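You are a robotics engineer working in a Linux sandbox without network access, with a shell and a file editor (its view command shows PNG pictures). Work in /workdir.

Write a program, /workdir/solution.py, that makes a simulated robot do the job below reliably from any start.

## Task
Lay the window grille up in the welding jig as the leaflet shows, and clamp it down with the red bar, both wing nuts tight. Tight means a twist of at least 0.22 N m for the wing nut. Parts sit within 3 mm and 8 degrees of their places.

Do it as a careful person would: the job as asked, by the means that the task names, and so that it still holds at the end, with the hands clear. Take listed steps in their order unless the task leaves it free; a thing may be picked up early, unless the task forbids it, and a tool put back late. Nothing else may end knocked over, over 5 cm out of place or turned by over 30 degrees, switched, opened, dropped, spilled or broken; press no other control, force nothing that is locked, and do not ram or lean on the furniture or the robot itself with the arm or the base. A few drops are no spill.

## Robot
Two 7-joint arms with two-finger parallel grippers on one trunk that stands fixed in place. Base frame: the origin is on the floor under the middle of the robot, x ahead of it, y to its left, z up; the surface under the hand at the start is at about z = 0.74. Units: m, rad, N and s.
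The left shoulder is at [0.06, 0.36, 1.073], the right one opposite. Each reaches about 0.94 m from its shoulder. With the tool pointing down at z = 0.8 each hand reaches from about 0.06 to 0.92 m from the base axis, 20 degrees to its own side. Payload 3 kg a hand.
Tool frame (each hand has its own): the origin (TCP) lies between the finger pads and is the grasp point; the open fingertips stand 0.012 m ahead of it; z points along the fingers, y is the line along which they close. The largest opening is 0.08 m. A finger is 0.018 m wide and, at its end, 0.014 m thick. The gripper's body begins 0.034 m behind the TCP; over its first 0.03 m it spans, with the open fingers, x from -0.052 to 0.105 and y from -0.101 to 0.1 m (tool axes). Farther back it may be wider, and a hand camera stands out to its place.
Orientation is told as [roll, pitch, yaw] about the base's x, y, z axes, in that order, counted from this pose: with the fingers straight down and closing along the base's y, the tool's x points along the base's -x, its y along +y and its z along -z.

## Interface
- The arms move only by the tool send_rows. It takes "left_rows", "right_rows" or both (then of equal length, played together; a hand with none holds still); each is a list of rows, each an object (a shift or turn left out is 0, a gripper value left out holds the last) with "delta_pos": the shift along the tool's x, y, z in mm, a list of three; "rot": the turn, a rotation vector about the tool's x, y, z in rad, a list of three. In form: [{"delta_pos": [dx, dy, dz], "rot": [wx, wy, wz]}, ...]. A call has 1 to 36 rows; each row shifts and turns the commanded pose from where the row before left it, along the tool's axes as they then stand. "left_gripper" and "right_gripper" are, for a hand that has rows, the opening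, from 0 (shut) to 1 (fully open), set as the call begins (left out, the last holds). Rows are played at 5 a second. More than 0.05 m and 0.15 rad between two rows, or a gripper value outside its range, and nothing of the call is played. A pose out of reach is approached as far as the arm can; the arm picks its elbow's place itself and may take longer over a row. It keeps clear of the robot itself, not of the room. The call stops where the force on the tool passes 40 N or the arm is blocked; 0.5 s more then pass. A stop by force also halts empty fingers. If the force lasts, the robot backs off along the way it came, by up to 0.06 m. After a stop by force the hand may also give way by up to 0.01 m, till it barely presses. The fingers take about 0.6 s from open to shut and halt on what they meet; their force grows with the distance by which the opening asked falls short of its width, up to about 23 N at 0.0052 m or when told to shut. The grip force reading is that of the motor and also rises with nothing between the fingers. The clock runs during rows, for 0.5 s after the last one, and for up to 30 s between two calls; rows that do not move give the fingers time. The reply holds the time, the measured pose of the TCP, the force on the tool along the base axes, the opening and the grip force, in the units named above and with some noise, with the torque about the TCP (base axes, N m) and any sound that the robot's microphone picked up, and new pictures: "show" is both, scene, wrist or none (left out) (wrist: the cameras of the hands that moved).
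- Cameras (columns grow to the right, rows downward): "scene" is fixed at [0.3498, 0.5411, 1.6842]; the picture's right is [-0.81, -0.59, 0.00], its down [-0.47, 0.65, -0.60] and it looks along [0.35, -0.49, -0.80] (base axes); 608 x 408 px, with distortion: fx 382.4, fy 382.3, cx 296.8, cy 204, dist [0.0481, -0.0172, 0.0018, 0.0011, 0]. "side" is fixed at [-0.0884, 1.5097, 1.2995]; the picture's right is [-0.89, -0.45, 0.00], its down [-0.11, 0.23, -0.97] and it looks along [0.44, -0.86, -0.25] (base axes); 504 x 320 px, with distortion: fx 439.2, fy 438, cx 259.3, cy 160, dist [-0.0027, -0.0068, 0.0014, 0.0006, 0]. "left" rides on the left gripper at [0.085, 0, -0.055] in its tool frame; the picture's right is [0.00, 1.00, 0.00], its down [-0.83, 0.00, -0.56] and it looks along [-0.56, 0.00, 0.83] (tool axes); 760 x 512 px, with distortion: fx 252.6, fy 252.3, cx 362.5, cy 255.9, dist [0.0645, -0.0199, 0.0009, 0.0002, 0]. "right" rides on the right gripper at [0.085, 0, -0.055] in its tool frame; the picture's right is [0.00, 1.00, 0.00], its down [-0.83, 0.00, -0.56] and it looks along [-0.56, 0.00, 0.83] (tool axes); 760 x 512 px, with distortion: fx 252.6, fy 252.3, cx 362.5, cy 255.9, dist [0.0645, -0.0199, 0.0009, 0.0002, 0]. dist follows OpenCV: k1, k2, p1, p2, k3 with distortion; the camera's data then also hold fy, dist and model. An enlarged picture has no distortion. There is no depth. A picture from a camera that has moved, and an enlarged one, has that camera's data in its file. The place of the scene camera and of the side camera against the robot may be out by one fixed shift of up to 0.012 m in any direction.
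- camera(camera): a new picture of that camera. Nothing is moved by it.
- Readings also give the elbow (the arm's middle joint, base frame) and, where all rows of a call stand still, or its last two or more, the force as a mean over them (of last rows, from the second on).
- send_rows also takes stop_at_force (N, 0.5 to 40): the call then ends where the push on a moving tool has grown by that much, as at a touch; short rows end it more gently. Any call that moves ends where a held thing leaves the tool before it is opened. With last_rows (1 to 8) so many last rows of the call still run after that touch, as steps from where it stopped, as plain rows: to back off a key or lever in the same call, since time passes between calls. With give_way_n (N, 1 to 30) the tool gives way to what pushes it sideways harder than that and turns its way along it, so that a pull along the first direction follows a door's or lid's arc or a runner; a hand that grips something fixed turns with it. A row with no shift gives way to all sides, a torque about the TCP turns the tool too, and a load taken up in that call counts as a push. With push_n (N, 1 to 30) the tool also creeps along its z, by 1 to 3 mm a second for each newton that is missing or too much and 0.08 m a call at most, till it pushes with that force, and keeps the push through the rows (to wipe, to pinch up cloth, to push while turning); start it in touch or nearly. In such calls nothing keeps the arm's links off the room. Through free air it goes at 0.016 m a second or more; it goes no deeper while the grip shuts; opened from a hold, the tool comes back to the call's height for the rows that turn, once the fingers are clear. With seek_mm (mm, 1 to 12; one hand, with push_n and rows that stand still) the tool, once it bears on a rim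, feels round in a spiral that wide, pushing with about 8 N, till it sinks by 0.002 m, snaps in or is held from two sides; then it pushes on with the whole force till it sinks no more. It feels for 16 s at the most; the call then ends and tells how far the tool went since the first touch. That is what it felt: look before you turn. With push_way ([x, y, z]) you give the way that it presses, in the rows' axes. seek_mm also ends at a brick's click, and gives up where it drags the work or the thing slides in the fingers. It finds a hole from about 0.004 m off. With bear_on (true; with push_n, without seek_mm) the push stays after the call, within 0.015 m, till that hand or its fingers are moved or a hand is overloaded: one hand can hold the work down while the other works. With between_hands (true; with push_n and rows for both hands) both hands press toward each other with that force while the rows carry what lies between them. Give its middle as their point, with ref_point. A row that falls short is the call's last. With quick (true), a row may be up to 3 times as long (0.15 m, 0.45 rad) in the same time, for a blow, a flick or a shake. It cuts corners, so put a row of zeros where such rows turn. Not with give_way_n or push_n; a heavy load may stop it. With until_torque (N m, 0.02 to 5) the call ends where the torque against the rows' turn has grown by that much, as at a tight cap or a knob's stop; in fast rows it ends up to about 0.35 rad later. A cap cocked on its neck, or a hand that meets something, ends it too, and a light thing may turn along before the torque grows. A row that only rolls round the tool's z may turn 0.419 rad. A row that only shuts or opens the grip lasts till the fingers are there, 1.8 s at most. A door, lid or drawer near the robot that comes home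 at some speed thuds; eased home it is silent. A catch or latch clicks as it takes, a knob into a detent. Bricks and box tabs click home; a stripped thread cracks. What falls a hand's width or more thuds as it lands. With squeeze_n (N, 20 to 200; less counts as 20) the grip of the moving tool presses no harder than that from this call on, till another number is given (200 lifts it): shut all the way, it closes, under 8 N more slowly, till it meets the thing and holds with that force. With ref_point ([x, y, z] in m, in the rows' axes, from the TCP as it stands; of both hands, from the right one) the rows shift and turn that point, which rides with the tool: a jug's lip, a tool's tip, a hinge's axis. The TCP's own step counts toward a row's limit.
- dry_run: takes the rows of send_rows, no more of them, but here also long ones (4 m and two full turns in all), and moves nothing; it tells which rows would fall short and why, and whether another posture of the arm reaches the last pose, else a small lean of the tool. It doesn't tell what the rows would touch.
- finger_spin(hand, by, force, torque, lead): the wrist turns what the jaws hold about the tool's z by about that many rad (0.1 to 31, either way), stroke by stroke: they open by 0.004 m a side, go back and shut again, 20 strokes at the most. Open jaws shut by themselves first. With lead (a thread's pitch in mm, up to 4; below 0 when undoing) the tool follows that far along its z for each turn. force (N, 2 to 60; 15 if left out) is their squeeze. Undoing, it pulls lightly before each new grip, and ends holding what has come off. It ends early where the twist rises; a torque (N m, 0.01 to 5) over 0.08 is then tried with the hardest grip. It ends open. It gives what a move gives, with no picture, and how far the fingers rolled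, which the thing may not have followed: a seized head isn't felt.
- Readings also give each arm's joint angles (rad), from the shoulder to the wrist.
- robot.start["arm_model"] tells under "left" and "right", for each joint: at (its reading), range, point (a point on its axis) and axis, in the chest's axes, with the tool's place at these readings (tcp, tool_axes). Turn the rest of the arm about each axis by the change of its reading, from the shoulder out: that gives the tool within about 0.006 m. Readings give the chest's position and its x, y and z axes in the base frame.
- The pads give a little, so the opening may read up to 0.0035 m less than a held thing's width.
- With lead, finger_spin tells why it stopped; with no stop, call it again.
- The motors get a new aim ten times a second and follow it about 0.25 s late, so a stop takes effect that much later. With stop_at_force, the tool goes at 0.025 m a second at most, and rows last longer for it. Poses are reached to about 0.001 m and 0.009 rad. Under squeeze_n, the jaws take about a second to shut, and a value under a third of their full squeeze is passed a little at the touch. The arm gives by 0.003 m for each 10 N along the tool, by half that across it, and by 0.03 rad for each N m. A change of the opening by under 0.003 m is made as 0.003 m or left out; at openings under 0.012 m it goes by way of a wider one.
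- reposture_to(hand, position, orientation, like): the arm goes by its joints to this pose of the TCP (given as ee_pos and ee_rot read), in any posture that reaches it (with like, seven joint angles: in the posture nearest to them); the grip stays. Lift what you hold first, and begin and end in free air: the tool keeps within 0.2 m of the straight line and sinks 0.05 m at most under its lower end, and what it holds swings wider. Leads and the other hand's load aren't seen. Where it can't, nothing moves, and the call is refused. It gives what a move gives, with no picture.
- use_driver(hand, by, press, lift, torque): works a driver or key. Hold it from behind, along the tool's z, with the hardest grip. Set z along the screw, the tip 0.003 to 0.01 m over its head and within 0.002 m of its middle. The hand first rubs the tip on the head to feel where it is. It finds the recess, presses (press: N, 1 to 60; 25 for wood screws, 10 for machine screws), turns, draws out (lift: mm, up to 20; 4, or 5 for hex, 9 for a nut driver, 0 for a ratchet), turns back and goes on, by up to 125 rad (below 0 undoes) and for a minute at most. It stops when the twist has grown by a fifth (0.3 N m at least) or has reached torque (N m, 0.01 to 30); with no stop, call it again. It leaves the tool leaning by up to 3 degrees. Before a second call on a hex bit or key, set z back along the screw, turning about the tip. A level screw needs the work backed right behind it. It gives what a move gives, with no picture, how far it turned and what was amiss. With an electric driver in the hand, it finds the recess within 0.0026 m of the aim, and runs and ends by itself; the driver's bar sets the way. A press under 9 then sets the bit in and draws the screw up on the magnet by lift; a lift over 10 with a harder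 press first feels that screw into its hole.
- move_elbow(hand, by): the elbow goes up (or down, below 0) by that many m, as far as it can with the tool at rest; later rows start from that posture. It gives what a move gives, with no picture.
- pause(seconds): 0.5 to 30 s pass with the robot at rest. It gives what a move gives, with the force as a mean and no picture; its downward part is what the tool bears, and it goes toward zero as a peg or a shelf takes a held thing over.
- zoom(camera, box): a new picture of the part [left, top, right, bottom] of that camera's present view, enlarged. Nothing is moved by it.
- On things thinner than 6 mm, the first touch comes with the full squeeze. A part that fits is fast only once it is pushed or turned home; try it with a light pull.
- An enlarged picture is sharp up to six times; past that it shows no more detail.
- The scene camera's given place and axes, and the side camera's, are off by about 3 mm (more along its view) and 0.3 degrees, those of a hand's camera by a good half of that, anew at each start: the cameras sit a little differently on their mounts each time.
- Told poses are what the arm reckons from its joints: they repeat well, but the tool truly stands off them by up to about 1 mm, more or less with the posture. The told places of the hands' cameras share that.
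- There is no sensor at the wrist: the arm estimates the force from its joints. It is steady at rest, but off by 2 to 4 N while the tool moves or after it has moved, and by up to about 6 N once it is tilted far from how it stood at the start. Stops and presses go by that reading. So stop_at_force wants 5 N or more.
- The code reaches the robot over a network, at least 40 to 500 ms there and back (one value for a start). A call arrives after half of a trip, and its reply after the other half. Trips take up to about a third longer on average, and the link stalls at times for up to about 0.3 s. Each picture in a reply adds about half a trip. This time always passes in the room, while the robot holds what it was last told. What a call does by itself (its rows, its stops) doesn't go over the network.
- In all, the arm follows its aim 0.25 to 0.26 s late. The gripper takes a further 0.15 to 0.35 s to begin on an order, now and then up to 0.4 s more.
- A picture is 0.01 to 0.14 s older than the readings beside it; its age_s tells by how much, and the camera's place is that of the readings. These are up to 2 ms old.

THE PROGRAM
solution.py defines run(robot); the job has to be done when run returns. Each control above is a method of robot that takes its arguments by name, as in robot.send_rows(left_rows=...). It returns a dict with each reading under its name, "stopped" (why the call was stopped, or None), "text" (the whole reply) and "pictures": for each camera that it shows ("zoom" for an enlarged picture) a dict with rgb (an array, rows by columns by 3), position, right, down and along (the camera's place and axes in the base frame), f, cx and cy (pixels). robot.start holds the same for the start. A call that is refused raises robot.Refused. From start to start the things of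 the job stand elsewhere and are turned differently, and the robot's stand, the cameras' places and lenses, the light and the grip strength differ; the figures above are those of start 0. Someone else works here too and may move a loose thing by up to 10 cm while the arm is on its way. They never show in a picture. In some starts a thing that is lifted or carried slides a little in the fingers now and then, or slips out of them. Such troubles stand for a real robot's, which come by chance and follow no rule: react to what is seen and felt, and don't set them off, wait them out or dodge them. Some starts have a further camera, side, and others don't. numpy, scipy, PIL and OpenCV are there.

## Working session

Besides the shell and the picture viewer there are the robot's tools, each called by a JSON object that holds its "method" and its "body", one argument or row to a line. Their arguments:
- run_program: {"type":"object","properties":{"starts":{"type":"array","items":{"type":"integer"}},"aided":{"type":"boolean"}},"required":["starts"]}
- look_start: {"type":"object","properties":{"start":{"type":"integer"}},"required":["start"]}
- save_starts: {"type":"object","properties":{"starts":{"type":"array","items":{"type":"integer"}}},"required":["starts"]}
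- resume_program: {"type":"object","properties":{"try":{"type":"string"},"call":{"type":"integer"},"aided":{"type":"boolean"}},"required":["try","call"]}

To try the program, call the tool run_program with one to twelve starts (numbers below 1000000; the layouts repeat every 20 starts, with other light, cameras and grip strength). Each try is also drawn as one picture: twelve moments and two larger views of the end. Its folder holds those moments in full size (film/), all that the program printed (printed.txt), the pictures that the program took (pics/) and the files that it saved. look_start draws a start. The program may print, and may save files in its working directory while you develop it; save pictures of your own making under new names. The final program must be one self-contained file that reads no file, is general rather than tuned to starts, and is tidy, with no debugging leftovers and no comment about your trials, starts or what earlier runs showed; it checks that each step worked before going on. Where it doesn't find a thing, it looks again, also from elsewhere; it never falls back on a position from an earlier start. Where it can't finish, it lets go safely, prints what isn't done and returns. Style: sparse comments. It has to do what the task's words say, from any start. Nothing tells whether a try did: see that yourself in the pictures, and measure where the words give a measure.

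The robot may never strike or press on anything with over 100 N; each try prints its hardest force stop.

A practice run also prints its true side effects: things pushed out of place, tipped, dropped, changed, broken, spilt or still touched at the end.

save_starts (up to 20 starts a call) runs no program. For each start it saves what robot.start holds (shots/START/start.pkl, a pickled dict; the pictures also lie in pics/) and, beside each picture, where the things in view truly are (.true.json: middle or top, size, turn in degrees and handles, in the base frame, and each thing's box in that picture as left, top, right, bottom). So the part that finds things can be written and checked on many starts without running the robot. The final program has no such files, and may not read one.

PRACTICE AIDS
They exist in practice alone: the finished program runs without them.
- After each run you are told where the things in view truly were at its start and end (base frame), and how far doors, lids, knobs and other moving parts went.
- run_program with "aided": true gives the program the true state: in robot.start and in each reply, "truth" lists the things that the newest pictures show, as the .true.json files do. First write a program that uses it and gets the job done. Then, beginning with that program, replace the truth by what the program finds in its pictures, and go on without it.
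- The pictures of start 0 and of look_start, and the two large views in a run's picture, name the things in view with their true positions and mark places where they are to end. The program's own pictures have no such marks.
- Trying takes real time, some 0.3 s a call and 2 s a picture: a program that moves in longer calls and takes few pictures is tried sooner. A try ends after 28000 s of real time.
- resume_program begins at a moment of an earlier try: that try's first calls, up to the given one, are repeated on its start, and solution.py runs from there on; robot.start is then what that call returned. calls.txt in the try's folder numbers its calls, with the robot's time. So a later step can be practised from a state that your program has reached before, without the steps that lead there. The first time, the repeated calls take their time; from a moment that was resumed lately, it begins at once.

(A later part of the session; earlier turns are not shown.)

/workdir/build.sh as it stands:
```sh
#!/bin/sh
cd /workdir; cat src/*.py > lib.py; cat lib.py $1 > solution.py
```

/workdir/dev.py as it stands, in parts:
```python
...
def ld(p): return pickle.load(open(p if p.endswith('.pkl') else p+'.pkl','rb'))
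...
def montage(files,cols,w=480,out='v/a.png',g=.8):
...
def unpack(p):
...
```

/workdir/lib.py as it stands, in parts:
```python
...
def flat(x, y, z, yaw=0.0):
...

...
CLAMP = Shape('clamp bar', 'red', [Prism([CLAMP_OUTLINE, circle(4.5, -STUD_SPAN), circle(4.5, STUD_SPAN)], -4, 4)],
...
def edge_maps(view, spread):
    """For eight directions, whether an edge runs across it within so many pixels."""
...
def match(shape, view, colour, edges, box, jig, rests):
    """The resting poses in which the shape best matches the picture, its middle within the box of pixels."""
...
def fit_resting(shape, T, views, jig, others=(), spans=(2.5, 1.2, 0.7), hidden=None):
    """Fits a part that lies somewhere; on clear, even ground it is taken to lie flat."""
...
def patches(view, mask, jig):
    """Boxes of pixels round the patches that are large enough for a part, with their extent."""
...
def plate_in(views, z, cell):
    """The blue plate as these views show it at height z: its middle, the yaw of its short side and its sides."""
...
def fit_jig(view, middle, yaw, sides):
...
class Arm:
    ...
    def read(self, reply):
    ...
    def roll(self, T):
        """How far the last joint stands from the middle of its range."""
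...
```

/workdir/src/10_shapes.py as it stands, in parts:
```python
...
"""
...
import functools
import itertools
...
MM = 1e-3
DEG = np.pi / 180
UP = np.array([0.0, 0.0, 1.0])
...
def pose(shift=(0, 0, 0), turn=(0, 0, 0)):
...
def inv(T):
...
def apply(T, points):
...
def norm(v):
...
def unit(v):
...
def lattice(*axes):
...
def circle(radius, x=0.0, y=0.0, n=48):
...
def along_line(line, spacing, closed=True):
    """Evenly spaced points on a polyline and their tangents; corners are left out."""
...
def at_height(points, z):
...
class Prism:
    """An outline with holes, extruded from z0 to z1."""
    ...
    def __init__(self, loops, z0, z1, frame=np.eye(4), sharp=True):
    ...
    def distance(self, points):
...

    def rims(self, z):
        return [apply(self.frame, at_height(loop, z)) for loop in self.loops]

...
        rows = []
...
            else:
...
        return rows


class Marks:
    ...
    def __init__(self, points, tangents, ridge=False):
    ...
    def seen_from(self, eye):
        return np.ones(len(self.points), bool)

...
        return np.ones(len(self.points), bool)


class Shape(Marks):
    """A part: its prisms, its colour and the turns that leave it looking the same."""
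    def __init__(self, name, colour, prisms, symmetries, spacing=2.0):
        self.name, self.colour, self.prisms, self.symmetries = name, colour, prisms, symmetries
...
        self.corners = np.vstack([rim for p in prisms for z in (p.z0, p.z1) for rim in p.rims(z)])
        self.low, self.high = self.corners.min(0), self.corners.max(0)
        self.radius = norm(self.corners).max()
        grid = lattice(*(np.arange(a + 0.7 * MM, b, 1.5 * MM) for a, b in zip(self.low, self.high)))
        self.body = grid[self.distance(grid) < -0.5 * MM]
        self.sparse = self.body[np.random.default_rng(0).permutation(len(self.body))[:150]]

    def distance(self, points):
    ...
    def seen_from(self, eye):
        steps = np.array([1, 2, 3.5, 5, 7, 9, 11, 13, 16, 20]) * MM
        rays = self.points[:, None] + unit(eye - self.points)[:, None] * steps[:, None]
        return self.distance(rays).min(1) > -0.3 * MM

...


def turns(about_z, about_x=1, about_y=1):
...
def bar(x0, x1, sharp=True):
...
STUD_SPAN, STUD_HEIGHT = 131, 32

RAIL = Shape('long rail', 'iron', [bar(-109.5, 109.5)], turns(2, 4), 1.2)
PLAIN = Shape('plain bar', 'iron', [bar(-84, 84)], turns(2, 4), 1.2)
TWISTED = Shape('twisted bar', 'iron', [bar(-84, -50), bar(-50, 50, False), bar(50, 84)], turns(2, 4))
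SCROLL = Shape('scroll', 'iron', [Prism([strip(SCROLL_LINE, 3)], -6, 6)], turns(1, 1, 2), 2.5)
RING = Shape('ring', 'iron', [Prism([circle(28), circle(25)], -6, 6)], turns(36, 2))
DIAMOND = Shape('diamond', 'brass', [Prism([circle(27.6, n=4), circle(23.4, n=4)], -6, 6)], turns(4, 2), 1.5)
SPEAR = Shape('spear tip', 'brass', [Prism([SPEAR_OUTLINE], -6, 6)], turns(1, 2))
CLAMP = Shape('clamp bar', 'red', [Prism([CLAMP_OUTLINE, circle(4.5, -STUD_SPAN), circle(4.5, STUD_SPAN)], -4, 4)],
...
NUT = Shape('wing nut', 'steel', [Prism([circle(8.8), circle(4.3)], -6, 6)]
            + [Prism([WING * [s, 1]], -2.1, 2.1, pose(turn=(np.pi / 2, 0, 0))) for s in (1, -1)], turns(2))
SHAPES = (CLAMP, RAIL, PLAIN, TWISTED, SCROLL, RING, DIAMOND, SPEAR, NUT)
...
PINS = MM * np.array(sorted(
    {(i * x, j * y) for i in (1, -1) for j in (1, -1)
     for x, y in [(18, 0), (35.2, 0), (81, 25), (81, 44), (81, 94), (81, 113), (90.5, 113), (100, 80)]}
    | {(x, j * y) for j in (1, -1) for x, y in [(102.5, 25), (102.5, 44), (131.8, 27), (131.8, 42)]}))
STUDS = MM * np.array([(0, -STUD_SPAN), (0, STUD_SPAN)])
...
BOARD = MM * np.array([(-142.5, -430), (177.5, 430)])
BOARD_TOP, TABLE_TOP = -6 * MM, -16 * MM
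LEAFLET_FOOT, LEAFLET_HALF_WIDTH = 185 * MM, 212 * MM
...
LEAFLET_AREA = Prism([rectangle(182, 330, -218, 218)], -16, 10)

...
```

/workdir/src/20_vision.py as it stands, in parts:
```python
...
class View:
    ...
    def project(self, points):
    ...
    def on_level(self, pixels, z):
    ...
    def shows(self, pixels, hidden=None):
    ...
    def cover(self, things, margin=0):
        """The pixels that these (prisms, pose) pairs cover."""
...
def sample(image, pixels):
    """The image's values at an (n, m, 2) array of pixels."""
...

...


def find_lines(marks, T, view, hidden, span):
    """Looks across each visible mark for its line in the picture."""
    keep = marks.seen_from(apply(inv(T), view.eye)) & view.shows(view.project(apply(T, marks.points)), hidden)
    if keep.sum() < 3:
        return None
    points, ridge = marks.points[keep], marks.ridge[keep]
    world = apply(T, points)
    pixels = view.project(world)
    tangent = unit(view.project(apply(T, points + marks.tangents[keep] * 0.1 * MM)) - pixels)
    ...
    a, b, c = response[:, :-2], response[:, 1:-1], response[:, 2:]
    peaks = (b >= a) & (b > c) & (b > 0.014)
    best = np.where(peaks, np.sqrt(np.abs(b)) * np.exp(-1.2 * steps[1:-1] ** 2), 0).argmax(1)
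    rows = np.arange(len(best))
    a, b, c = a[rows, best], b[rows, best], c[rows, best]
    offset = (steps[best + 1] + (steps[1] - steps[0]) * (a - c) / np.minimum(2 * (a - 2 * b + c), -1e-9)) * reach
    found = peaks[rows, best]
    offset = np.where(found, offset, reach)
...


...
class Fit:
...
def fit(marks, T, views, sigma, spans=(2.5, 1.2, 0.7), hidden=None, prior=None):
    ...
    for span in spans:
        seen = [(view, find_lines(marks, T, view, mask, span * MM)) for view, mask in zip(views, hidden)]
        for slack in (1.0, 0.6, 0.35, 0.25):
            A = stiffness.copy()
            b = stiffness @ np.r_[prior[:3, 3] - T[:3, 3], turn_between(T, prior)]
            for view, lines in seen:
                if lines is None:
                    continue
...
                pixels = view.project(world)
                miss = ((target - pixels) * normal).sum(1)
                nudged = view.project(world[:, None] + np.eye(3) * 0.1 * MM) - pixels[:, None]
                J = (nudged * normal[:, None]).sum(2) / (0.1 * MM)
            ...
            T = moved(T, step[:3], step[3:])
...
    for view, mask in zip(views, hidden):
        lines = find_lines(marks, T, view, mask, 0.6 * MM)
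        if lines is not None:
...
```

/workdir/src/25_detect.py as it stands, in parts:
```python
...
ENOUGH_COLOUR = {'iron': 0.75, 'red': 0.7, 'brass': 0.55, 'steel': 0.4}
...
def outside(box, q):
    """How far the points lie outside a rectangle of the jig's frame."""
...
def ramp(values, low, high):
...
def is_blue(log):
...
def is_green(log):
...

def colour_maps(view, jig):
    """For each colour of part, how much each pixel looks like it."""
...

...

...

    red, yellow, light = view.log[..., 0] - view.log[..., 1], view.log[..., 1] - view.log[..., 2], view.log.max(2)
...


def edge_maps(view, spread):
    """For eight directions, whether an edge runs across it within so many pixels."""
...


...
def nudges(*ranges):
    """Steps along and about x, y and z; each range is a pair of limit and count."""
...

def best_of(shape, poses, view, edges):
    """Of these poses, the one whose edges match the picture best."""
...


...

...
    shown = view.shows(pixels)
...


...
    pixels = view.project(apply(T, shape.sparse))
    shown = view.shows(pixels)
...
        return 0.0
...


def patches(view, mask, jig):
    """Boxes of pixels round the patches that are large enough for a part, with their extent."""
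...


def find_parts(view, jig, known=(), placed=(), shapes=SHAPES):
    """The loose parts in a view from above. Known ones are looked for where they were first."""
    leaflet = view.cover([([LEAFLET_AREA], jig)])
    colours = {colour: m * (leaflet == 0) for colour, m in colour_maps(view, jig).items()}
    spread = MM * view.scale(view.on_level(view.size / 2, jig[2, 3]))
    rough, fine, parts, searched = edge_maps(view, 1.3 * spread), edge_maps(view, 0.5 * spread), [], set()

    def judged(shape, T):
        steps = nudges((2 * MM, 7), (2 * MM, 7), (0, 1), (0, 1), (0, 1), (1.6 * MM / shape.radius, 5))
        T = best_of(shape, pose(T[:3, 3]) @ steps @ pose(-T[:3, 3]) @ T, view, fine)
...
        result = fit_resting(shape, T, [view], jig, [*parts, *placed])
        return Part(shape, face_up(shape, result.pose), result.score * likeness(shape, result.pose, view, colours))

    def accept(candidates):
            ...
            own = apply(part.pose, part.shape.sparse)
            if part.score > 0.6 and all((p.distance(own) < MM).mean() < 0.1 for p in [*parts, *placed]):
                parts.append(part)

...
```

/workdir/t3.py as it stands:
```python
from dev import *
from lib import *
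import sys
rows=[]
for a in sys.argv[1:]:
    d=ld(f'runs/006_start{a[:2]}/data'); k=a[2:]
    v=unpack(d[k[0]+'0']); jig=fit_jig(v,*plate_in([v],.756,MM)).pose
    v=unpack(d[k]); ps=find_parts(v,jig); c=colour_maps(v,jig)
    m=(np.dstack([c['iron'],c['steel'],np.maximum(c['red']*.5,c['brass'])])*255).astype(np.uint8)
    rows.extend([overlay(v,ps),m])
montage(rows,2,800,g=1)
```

View /workdir/v/a.png

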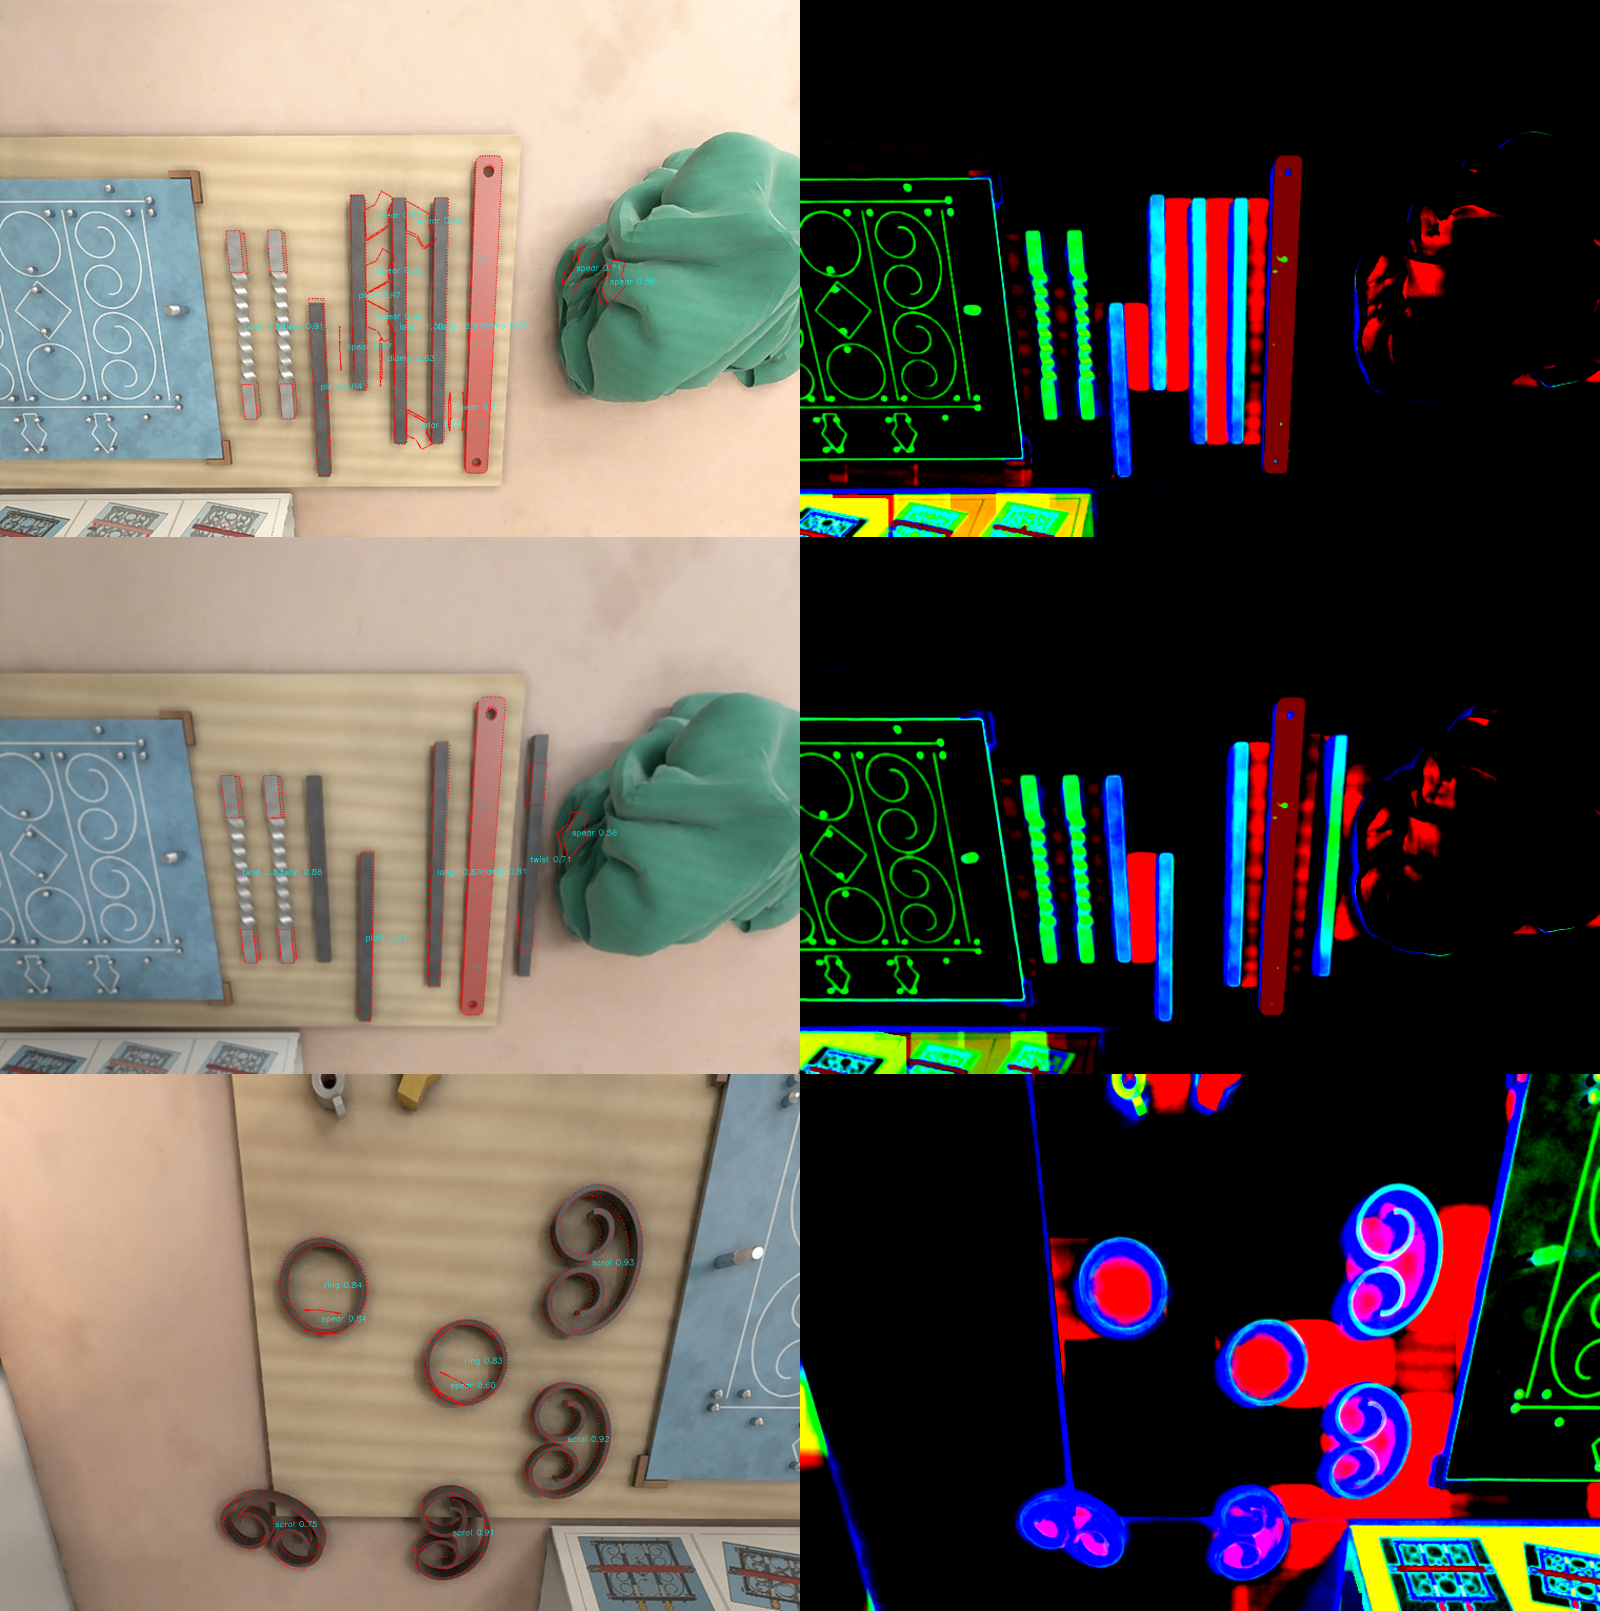

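```bash
cd /workdir && python3 - <<'E'
s=open('src/10_shapes.py').read()
s=s.replace('''    def rims(self, z):
        return [apply(self.frame, at_height(loop, z)) for loop in self.loops]
''','''    def rims(self, z):
        return [apply(self.frame, at_height(loop, z)) for loop in self.loops]

    def edges(self, spacing):
        """Rows of point, tangent and the normals of the two faces that meet there."""
        rows = []
        for k, loop in enumerate(self.loops):
            turned = np.sign(cv2.contourArea(np.float32(loop / MM), True)) * (-1 if k else 1)
            sides = np.roll(loop, -1, 0) - loop
            if len(loop) > 12:
                p, t = along_line(loop, spacing)
            else:
                counts = np.ceil(3 * np.sqrt(norm(sides) / spacing)).astype(int)
                p = np.vstack([a + d * (np.arange(n)[:, None] + 1) / (n + 1) for a, d, n in zip(loop, sides, counts)])
                t = np.repeat(unit(sides), counts, 0)
                faces = np.cross(at_height(unit(sides), 0), UP) * turned
                for corner, a, b in zip(loop, faces, np.roll(faces, 1, 0)):
                    if np.cross(b, a)[2] * turned > 0.7:
                        rows += [[(np.r_[corner, z], UP, a, b)] for z in np.linspace(self.z0, self.z1, 7)[1:-1]]
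            t = at_height(t, 0)
            for z, cap in ((self.z0, -UP), (self.z1, UP)):
                rows.append(np.stack([at_height(p, z), t, np.cross(t, UP) * turned, np.tile(cap, (len(p), 1))], 1))
        rows = np.vstack(rows) @ self.frame[:3, :3].T
        rows[:, 0] += self.frame[:3, 3]
        return rows
''')
s=s.replace('''        return np.ones(len(self.points), bool)
''','''        return np.ones(len(self.points), bool)

    def outline_from(self, eye):
        return np.ones(len(self.points), bool)
''')
a=s.index('        points, tangents = [], []\n        for prism in (p for p in prisms'); b=s.index('        self.corners =')
s=s[:a]+'''        edges = np.vstack([prism.edges(spacing * MM) for prism in prisms if prism.sharp])
        edges = edges[self.distance(edges[:, 0] + edges[:, 2] * MM - edges[:, 3] * MM) > 0]
        super().__init__(edges[:, 0], edges[:, 1])
        self.faces = edges[:, 2:]
'''+s[b:]
s=s.replace('''        return self.distance(rays).min(1) > -0.3 * MM
''','''        return self.distance(rays).min(1) > -0.3 * MM

    def outline_from(self, eye):
        return (self.faces * (eye - self.points)[:, None]).sum(2).min(1) < 0
''')
s=s.replace("TWISTED = Shape('twisted bar', 'steel'","TWISTED = Shape('twisted bar', 'iron'")
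s=s.replace("turns(2, 4), 2.5)","turns(2, 4), 1.2)")
s=s.replace("turns(1, 2), 1.2)","turns(1, 2))").replace("turns(4, 2))","turns(4, 2), 1.5)").replace("              turns(2, 2))","              turns(2, 2), 1.2)")
s=s.replace("for s in (1, -1)], turns(2), 1.2)","for s in (1, -1)], turns(2))")
s=s.replace("LEAFLET_AREA =","""POSTS = ([Prism([circle(3, *p / MM, n=12)], 0, 8) for p in PINS]
         + [Prism([circle(4, *p / MM, n=12)], 0, STUD_HEIGHT) for p in STUDS])
LEAFLET_AREA =""")
open('src/10_shapes.py','w').write(s)

s=open('src/20_vision.py').read()
s=s.replace('''    return points, pixels + normal * offset[:, None], normal, scale, reach, offset, found * np.clip(b / 0.04, 0, 1)
''','''    return Lines(keep, pixels + normal * offset[:, None], normal, scale, reach, offset, found * np.clip(b / 0.04, 0, 1))
''')
s=s.replace('''def find_lines(''','''Lines = collections.namedtuple('Lines', 'chosen pixels normal scale reach offset strength')


def find_lines(''')
s=s.replace('''                points, target, normal, scale, reach, _, strength = lines
                world = apply(T, points)
''','''                chosen, target, normal, scale, reach, _, strength = lines
                world = apply(T, marks.points[chosen])
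''')
a=s.index('    hits = []')
s=s[:a]+'''    hits, due, count = 0.0, 1e-6, 0
    for view, mask in zip(views, hidden):
        lines = find_lines(marks, T, view, mask, 0.6 * MM)
        if lines is not None:
            hit = (np.abs(lines.offset) < 0.6 * lines.reach) * np.minimum(2 * lines.strength, 1)
            outline = marks.outline_from(apply(inv(T), view.eye))[lines.chosen]
            hits, due, count = hits + hit.sum(), due + np.where(outline, 1, 0.3 + 0.7 * hit).sum(), count + len(hit)
    return Fit(T, hits / due, count)
'''
open('src/20_vision.py','w').write(s)
s=open('src/10_shapes.py').read(); s=s.replace('import functools','import collections\nimport functools'); open('src/10_shapes.py','w').write(s)

s=open('src/25_detect.py').read()
a=s.index('def colour_maps'); b=s.index('def edge_maps')
s=s[:a]+'''def colour_maps(view, jig):
    """For each colour of part, how much each pixel looks like it."""
    scale = view.scale(view.on_level(view.size / 2, jig[2, 3]))

    def square(size):
        return np.ones((int(size * scale) | 1,) * 2, np.uint8)

    def without(extremes, layer, size):
        return cv2.morphologyEx(cv2.GaussianBlur(layer, (0, 0), 2), extremes, square(size))

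    red, yellow, light = view.log[..., 0] - view.log[..., 1], view.log[..., 1] - view.log[..., 2], view.log.max(2)
    blue, cloth = is_blue(view.log), cv2.dilate(is_green(view.log).astype(np.uint8), square(3 * MM)) > 0
    free = (view.hidden == 0) & ~cloth & (view.cover([([LEAFLET_AREA], jig)]) == 0)
    v, u = (index[::37] for index in np.nonzero(free & ~blue))
    on_table = outside(BOARD, apply(inv(jig), view.on_level(np.c_[u, v], jig[2, 3] + BOARD_TOP))) > 0
    wood = max(np.percentile(np.r_[yellow[v, u] + 0.12 * on_table, 0.3], 60), 0.25)
    light = np.where(cloth, np.median(light), light)
    bright = without(cv2.MORPH_CLOSE, light, 0.07)
    plain = ramp(red, -0.2, -0.1) * ramp(red, 0.36, 0.24) * ramp(yellow, wood + 0.1, wood - 0.05)
    grey = np.maximum(ramp(without(cv2.MORPH_CLOSE, red + yellow, 0.04) - red - yellow, 0.1, 0.22),
                      cv2.dilate(blue.astype(np.uint8), square(0.04)) * ramp(red + yellow, 0.3, 0.2))
    grey = cv2.morphologyEx((plain * grey).astype(np.float32), cv2.MORPH_OPEN, square(2 * MM))
    glare = light - without(cv2.MORPH_OPEN, without(cv2.MORPH_CLOSE, light, 0.025), 0.06)
    maps = {'iron': np.maximum(plain * ramp(bright - light, 0.25, 0.55), grey),
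            'steel': grey * ramp(bright - light, 1.0, 0.7) * (view.cover([(POSTS, jig)], 2) == 0),
            'brass': np.maximum(ramp(yellow, wood + 0.08, wood + 0.18),
                                ramp(glare, 0.25, 0.4) * ramp(light, 5.3, 5.45) * ramp(yellow, 0.0, 0.08)),
            'red': ramp(red - without(cv2.MORPH_OPEN, red, 0.05), 0.06, 0.12) * ramp(red - yellow, 0.08, 0.18)}
    return {colour: (m * free).astype(np.float32) for colour, m in maps.items()}


'''+s[b:]
a=s.index('def tint_of'); b=s.index('def patches')
s=s[:a]+'''def ripple(T, view):
    """How strongly the brightness comes and goes along the middle of a bar."""
    pixels = view.project(apply(T, lattice(np.arange(-45, 45) * MM, [0], [0])))
    light = sample(view.log, pixels[None])[0].mean(1)
    shown = view.shows(pixels)
    swings = np.abs(light[6:-6] - (light[:-12] + light[12:]) / 2)[shown[6:-6] & shown[:-12] & shown[12:]]
    return np.median(swings) if len(swings) else 0.0


def likeness(shape, T, view, colours):
    """How well the part's colour and texture show where it would lie, from 0 to 1."""
    pixels = view.project(apply(T, shape.sparse))
    shown = view.shows(pixels)
    if shown.mean() < 0.85 or (shape in (RAIL, PLAIN, TWISTED) and (ripple(T, view) > 0.06) != (shape is TWISTED)):
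        return 0.0
    return min(sample(colours[shape.colour], pixels[None, shown]).mean() / ENOUGH_COLOUR[shape.colour], 1) ** 2


'''+s[b:]
s=s.replace('tint_of(','likeness(')
s=s.replace('''        T = best_of(shape, pose(T[:3, 3]) @ steps @ pose(-T[:3, 3]) @ T, view, fine)
''','''        T = best_of(shape, pose(T[:3, 3]) @ steps @ pose(-T[:3, 3]) @ T, view, fine)
        if shape.radius > 0.06:
            T = best_of(shape, T @ nudges((15 * MM, 41), *[(0, 1)] * 5), view, fine)
''')
s=s.replace("if part.score > 0.55 and","if part.score > 0.6 and")
open('src/25_detect.py','w').write(s)
E
./build.sh x_collect.py; export OMP_NUM_THREADS=1 OPENBLAS_NUM_THREADS=1; sed -i 's/e>.0025 or/e>.004 or/' test_detect.py; time python3 test_detect.py
```

```text
42 nut0.77/t0[ -98 -325    0] nut0.82/t0[ -83 -208    0] MISSED [] 12s
43 [l1 plain bar s0.72 e1.0 dt0] nut0.73/t0[-171 -229  -10] nut0.77/t0[ -74 -419    0] [r2 ring s0.72 e6.2 dt11] [r2 scroll s0.66 e2.1 dt8] nut0.84/t0[ -73 -419    0] MISSED ['iron ring'] 14s
44 [r1 spear tip s0.88 e4.3 dt18] nut0.68/t0[-198 -215  -10] nut0.65/t124[-136 -452   -5] [r2 ring s0.67 e0.9 dt0] MISSED ['brass spear tip'] 11s
46 [r1 ring s0.64 e1.1 dt1] nut0.67/t0[-177 -237  -10] nut0.76/t0[-185 -186  -10] [r2 ring s0.69 e3.9 dt10] MISSED [] 11s
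47 [r1 ring s0.67 e88.8 dt0] nut0.88/t0[-175 -215  -10] nut0.80/t0[-125 -297    0] [r2 twisted bar s0.64 e606.1 dt1] MISSED ['clamp bar'] 11s
48 [r1 ring s0.60 e125.3 dt0] [r1 spear tip s0.89 e8.1 dt0] nut0.74/t0[-117 -315    0] nut0.83/t0[ -95 -423    0] [r2 ring s0.70 e3.0 dt5] [r2 spear tip s0.66 e18.3 dt90] MISSED ['brass spear tip'] 11s
49 [l1 clamp bar s0.73 e1.1 dt0] [l1 plain bar s0.69 e1.2 dt0] nut0.66/t2[77 73  6] nut0.61/t0[-220 -141  -10] nut0.80/t0[-187 -435  -10] nut0.81/t0[ -92 -305    0] nut0.60/t121[-206 -125   -6] [r2 scroll s0.66 e3.6 dt9] MISSED ['brass diamond'] 13s
53 [l1 plain bar s0.73 e1.6 dt0] nut0.77/t0[-174 -413  -10] nut0.77/t124[ -82 -455   -5] [r2 ring s0.73 e2.6 dt4] MISSED [] 11s
56 nut0.66/t0[-170 -404  -10] nut0.80/t0[ -88 -405    0] MISSED [] 12s
57 nut0.77/t0[-184 -355  -10] nut0.83/t0[ -87 -373    0] [r2 scroll s0.78 e6.9 dt5] MISSED ['iron scroll'] 12s
real	1m0.081s
user	1m47.914s
sys	0m2.307s
```

```bash
cd /workdir && export OMP_NUM_THREADS=1 OPENBLAS_NUM_THREADS=1; sed -i 's/montage(rows,2,800,g=1)/montage(rows,2,760,g=1)/' t3.py; python3 t3.py 43r2 49r1 48r1
```

```text
(no output)
```

View /workdir/v/a.png

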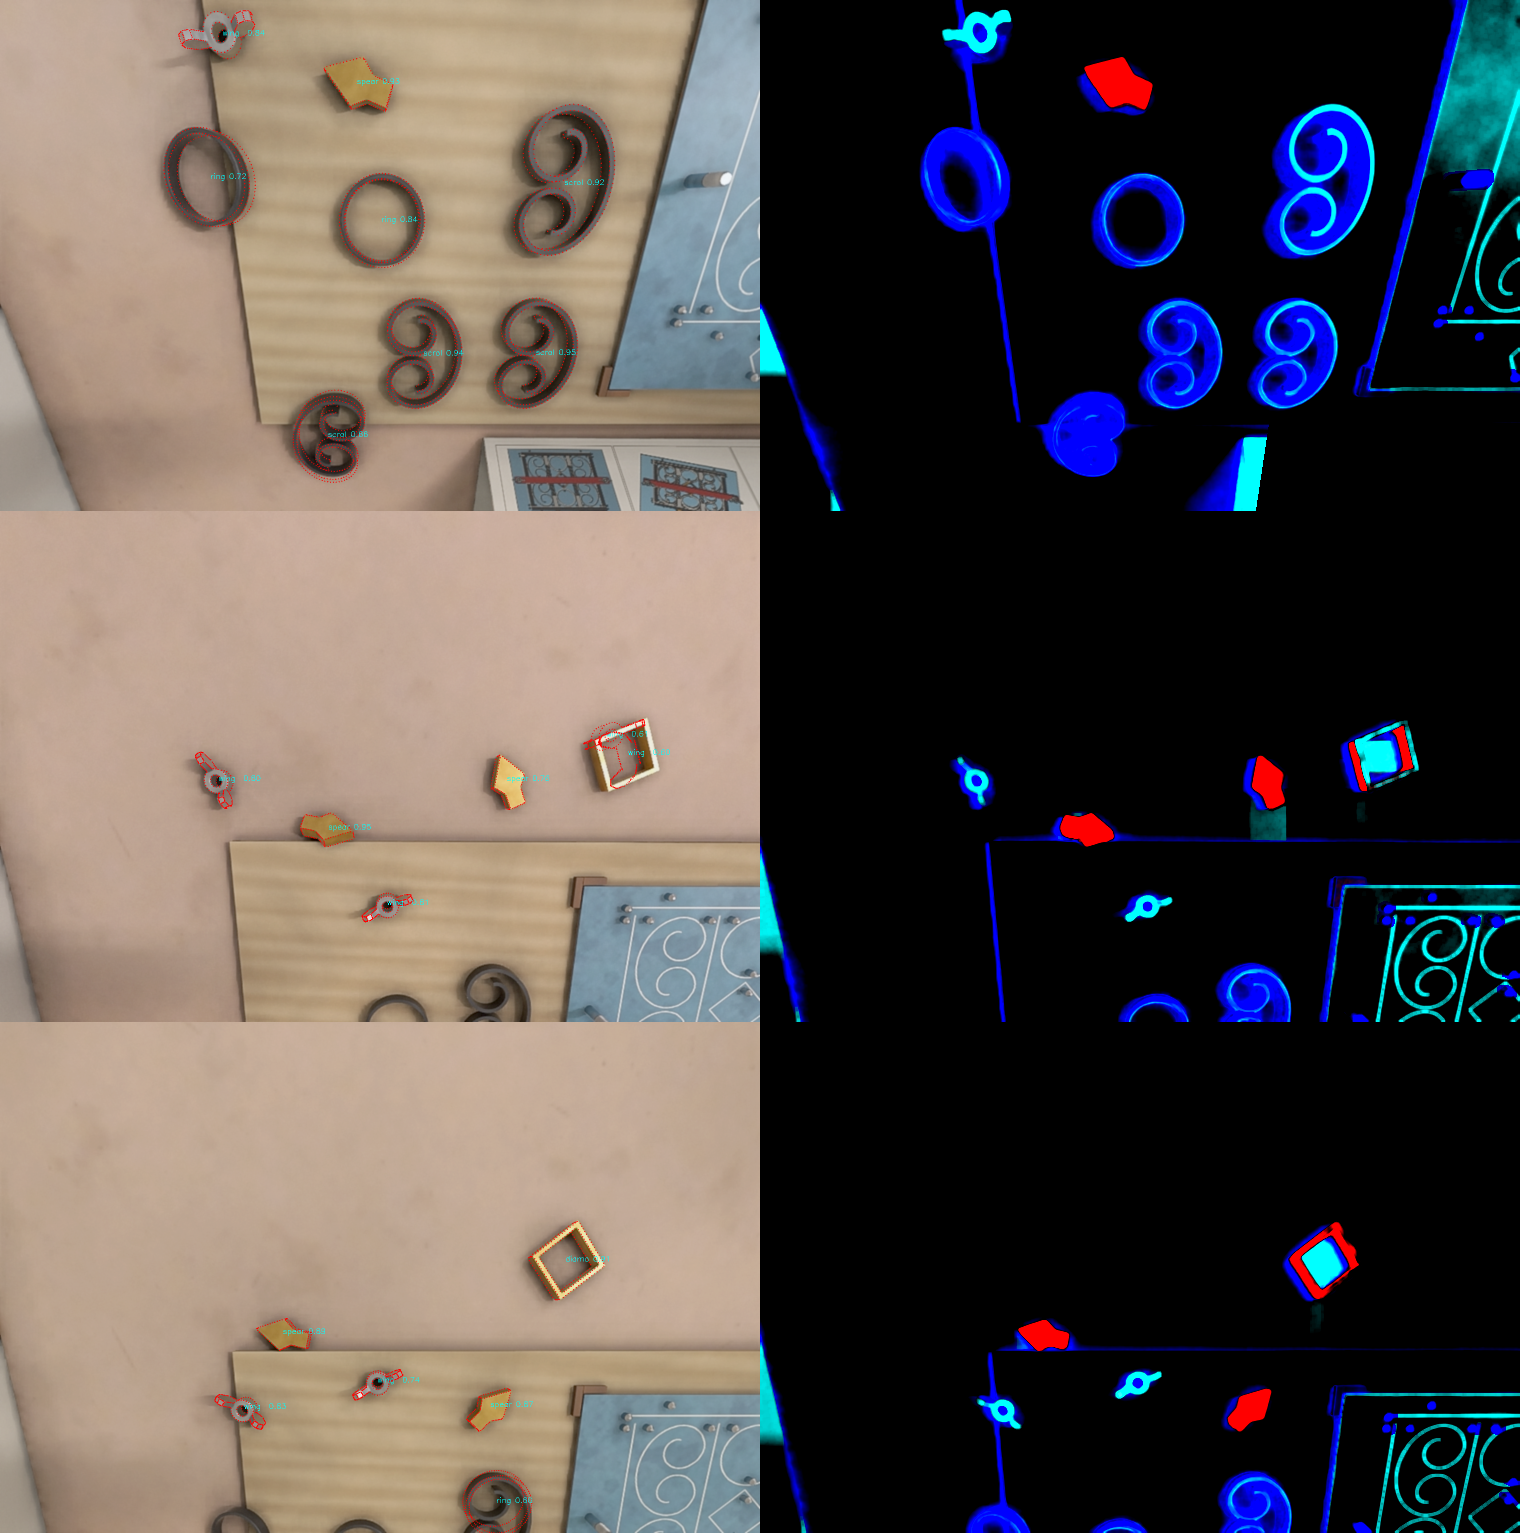

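```bash
cd /workdir && python3 - <<'E'
s=open('src/25_detect.py').read()
a=s.index("    wood = max(np.percentile"); b=s.index("    return {colour: (m * free)")
s=s[:a]+'''    warm = red + yellow
    wood = max(np.percentile(np.r_[yellow[v, u] + 0.12 * on_table, 0.3], 60), 0.25)
    table = max(np.percentile(np.r_[warm[v, u] - 0.12 * ~on_table, 0.35], 60), 0.22)
    light = np.where(cloth, np.median(light), light)
    darker = without(cv2.MORPH_CLOSE, light, 0.07) - light
    plain = ramp(red, -0.2, -0.1) * ramp(red, 0.36, 0.24) * ramp(yellow, wood + 0.1, wood - 0.05)
    grey = np.maximum(ramp(without(cv2.MORPH_CLOSE, warm, 0.04) - warm, 0.08, 0.2),
                      cv2.dilate(blue.astype(np.uint8), square(0.04)))
    grey = grey * plain * ramp(warm - table, -0.04, -0.14) * ramp(warm - table, -0.58, -0.48)
    grey = cv2.morphologyEx(grey.astype(np.float32), cv2.MORPH_OPEN, square(2 * MM))
    around = cv2.medianBlur(view.rgb[::6, ::6].mean(2).astype(np.uint8), int(0.015 * scale) | 1)
    glare = view.log.mean(2) - np.log(cv2.resize(around, tuple(view.size)) + 20.0)
    maps = {'iron': np.maximum(plain * ramp(darker, 0.25, 0.55), grey),
            'steel': grey * ramp(darker, 1.0, 0.7) * (view.cover([(POSTS, jig)], 2) == 0),
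            'brass': np.maximum(ramp(yellow, wood + 0.08, wood + 0.18),
                                ramp(glare, 0.1, 0.2) * ramp(light, 5.42, 5.52) * ramp(yellow, 0.0, 0.06)),
            'red': ramp(red - without(cv2.MORPH_OPEN, red, 0.05), 0.04, 0.09) * ramp(red - yellow, 0.06, 0.15)}
'''+s[b:]
s=s.replace('''        if shape.radius > 0.06:
            T = best_of(shape, T @ nudges((15 * MM, 41), *[(0, 1)] * 5), view, fine)
''','''        if shape.radius > 0.06:
            T = best_of(shape, T @ nudges((15 * MM, 41), *[(0, 1)] * 5), view, fine)
        else:
            steps = nudges((1.5 * MM, 3), (1.5 * MM, 3), (0, 1), (10 * DEG, 5), (10 * DEG, 5), (0, 1))
            T = best_of(shape, about(T, steps), view, fine)
''').replace("pose(T[:3, 3]) @ steps @ pose(-T[:3, 3]) @ T, view","about(T, steps), view")
s=s.replace('''def best_of(''','''def about(T, steps):
    return pose(T[:3, 3]) @ steps @ pose(-T[:3, 3]) @ T


def best_of(''')
s=s.replace('''    leaflet = view.cover([([LEAFLET_AREA], jig)])
    colours = {colour: m * (leaflet == 0) for colour, m in colour_maps(view, jig).items()}
''','''    colours = colour_maps(view, jig)
''')
open('src/25_detect.py','w').write(s)
E
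./build.sh x_collect.py; export OMP_NUM_THREADS=1 OPENBLAS_NUM_THREADS=1; time python3 test_detect.py
```

```text
42 nut0.77/t0[ -98 -325    0] nut0.82/t0[ -83 -208    0] MISSED [] 14s
43 [l1 plain bar s0.72 e1.0 dt0] nut0.63/t8[85 -5  6] [l1 spear tip s0.65 e634.6 dt90] [l1 spear tip s0.64 e638.6 dt85] [r1 spear tip s0.90 e4.0 dt7] nut0.73/t0[-171 -229  -10] nut0.78/t0[ -74 -419    0] [r2 ring s0.90 e8.0 dt2] [r2 ring s0.61 e4.8 dt5] nut0.84/t0[ -73 -419    0] nut0.66/t19[ 212 -239   -6] [r2 scroll s0.70 e110.2 dt81] MISSED ['iron ring', 'brass spear tip'] 17s
44 [r1 spear tip s0.87 e1.7 dt6] nut0.68/t0[-198 -215  -10] nut0.65/t124[-136 -452   -5] [r2 ring s0.67 e0.9 dt0] MISSED [] 13s
46 [r1 ring s0.74 e9.5 dt7] [r1 scroll s0.62 e0.8 dt0] nut0.67/t0[-177 -237  -10] nut0.76/t0[-185 -186  -10] [r1 ring s0.65 e2.9 dt5] [r2 ring s0.77 e2.1 dt5] MISSED [] 11s
47 [r1 ring s0.64 e88.9 dt0] nut0.88/t0[-175 -215  -10] nut0.81/t0[-125 -296    0] [r2 twisted bar s0.64 e606.1 dt1] MISSED ['clamp bar'] 10s
48 [r1 ring s0.60 e125.1 dt0] [r1 spear tip s0.89 e8.1 dt0] nut0.74/t0[-117 -315    0] nut0.83/t0[ -95 -423    0] [r2 ring s0.74 e2.9 dt6] [r2 spear tip s0.66 e18.3 dt90] MISSED ['brass spear tip'] 13s
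49 [l1 clamp bar s0.73 e1.1 dt0] [l1 twisted bar s0.71 e4.0 dt0] [l1 plain bar s0.69 e1.2 dt0] nut0.62/t0[78  9  6] nut0.80/t0[-187 -435  -10] nut0.82/t0[ -92 -305    0] MISSED ['twisted bar'] 16s
53 [l1 plain bar s0.73 e1.6 dt0] nut0.77/t0[-174 -413  -10] nut0.77/t124[ -82 -455   -5] MISSED [] 12s
56 nut0.66/t0[-170 -404  -10] nut0.80/t0[ -88 -405    0] [r2 spear tip s0.75 e0.5 dt0] MISSED [] 11s
57 nut0.77/t0[-184 -355  -10] nut0.83/t0[ -87 -373    0] [r2 scroll s0.93 e5.9 dt1] MISSED ['iron scroll'] 11s
real	1m4.975s
user	1m57.773s
sys	0m2.053s
```

```bash
cd /workdir && cat > t4.py <<'E'
from dev import *
from lib import *
ims=[]
for s,k,p in (('44','r1',(-136,-452,-5)),('53','r1',(-82,-455,-5)),('53','r2',(-82,-455,-5)),('56','r1',(-170,-404,-10))):
    d=ld(f'runs/006_start{s}/data'); v=unpack(d[k]); u,w=v.project(d['G']+np.array(p)*MM).astype(int); w=max(w,50)
    ims.append(cv2.resize(d[k]['rgb'][w-50:w+50,u-50:u+50,::-1],(400,400),interpolation=cv2.INTER_CUBIC))
d=ld('runs/006_start47/data'); v=unpack(d['l0']); jig=fit_jig(v,*plate_in([v],.756,MM)).pose; v=unpack(d['l1']); c=colour_maps(v,jig)
t=d['T'][-1]; T=flat(*t['centre'],(t['yaw']+90)*DEG); f=fit_resting(CLAMP,T,[v],jig); print(f.score,likeness(CLAMP,f.pose,v,c),f.pose[:3,3]-T[:3,3])
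e=edge_maps(v,1.3)
for box,ext in patches(v,c['red']>.5,jig): print(box,ext,[(round(s,2),(U[:3,3]-T[:3,3]).round(4)) for s,U in match(CLAMP,v,c['red'],e,box,jig,[np.eye(4)])])
montage(ims,4,400)
E
python3 t4.py
```

```text
0.7703488344100696 1 [0.00046985 0.00129326 0.00043096]
(np.int32(481), np.int32(29), np.int64(69), np.int64(360)) 0.3090835557985968 [(np.float32(0.39), array([-0.1169, -0.0042,  0.0106])), (np.float32(0.4), array([-0.0881, -0.0025,  0.0106])), (np.float32(0.41), array([-0.0727,  0.0007,  0.0006])), (np.float32(0.37), array([-0.056 , -0.0021,  0.0106])), (np.float32(0.49), array([-0.0195,  0.0013,  0.0006])), (np.float32(0.42), array([-0.0525,  0.0012,  0.0006])), (np.float32(0.42), array([-0.026 ,  0.0006,  0.0006])), (np.float32(0.68), array([-0.0017, -0.0014,  0.0106])), (np.float32(0.67), array([ 0.0032, -0.0009,  0.0106])), (np.float32(0.52), array([-0.0017, -0.005 ,  0.0106])), (np.float32(0.53), array([0.0011, 0.0054, 0.0006])), (np.float32(0.46), array([0.0011, 0.0054, 0.0006])), (np.float32(0.4), array([-0.0006,  0.0052,  0.0006])), (np.float32(0.48), array([ 0.0452, -0.002 ,  0.0106])), (np.float32(0.47), array([ 0.0452, -0.002 ,  0.0106])), (np.float32(0.4), array([ 0.0679, -0.0015,  0.0106])), (np.float32(0.4), array([ 0.0605, -0.0004,  0.0106])), (np.float32(0.37), array([0.1175, 0.0021, 0.0006]))]
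```

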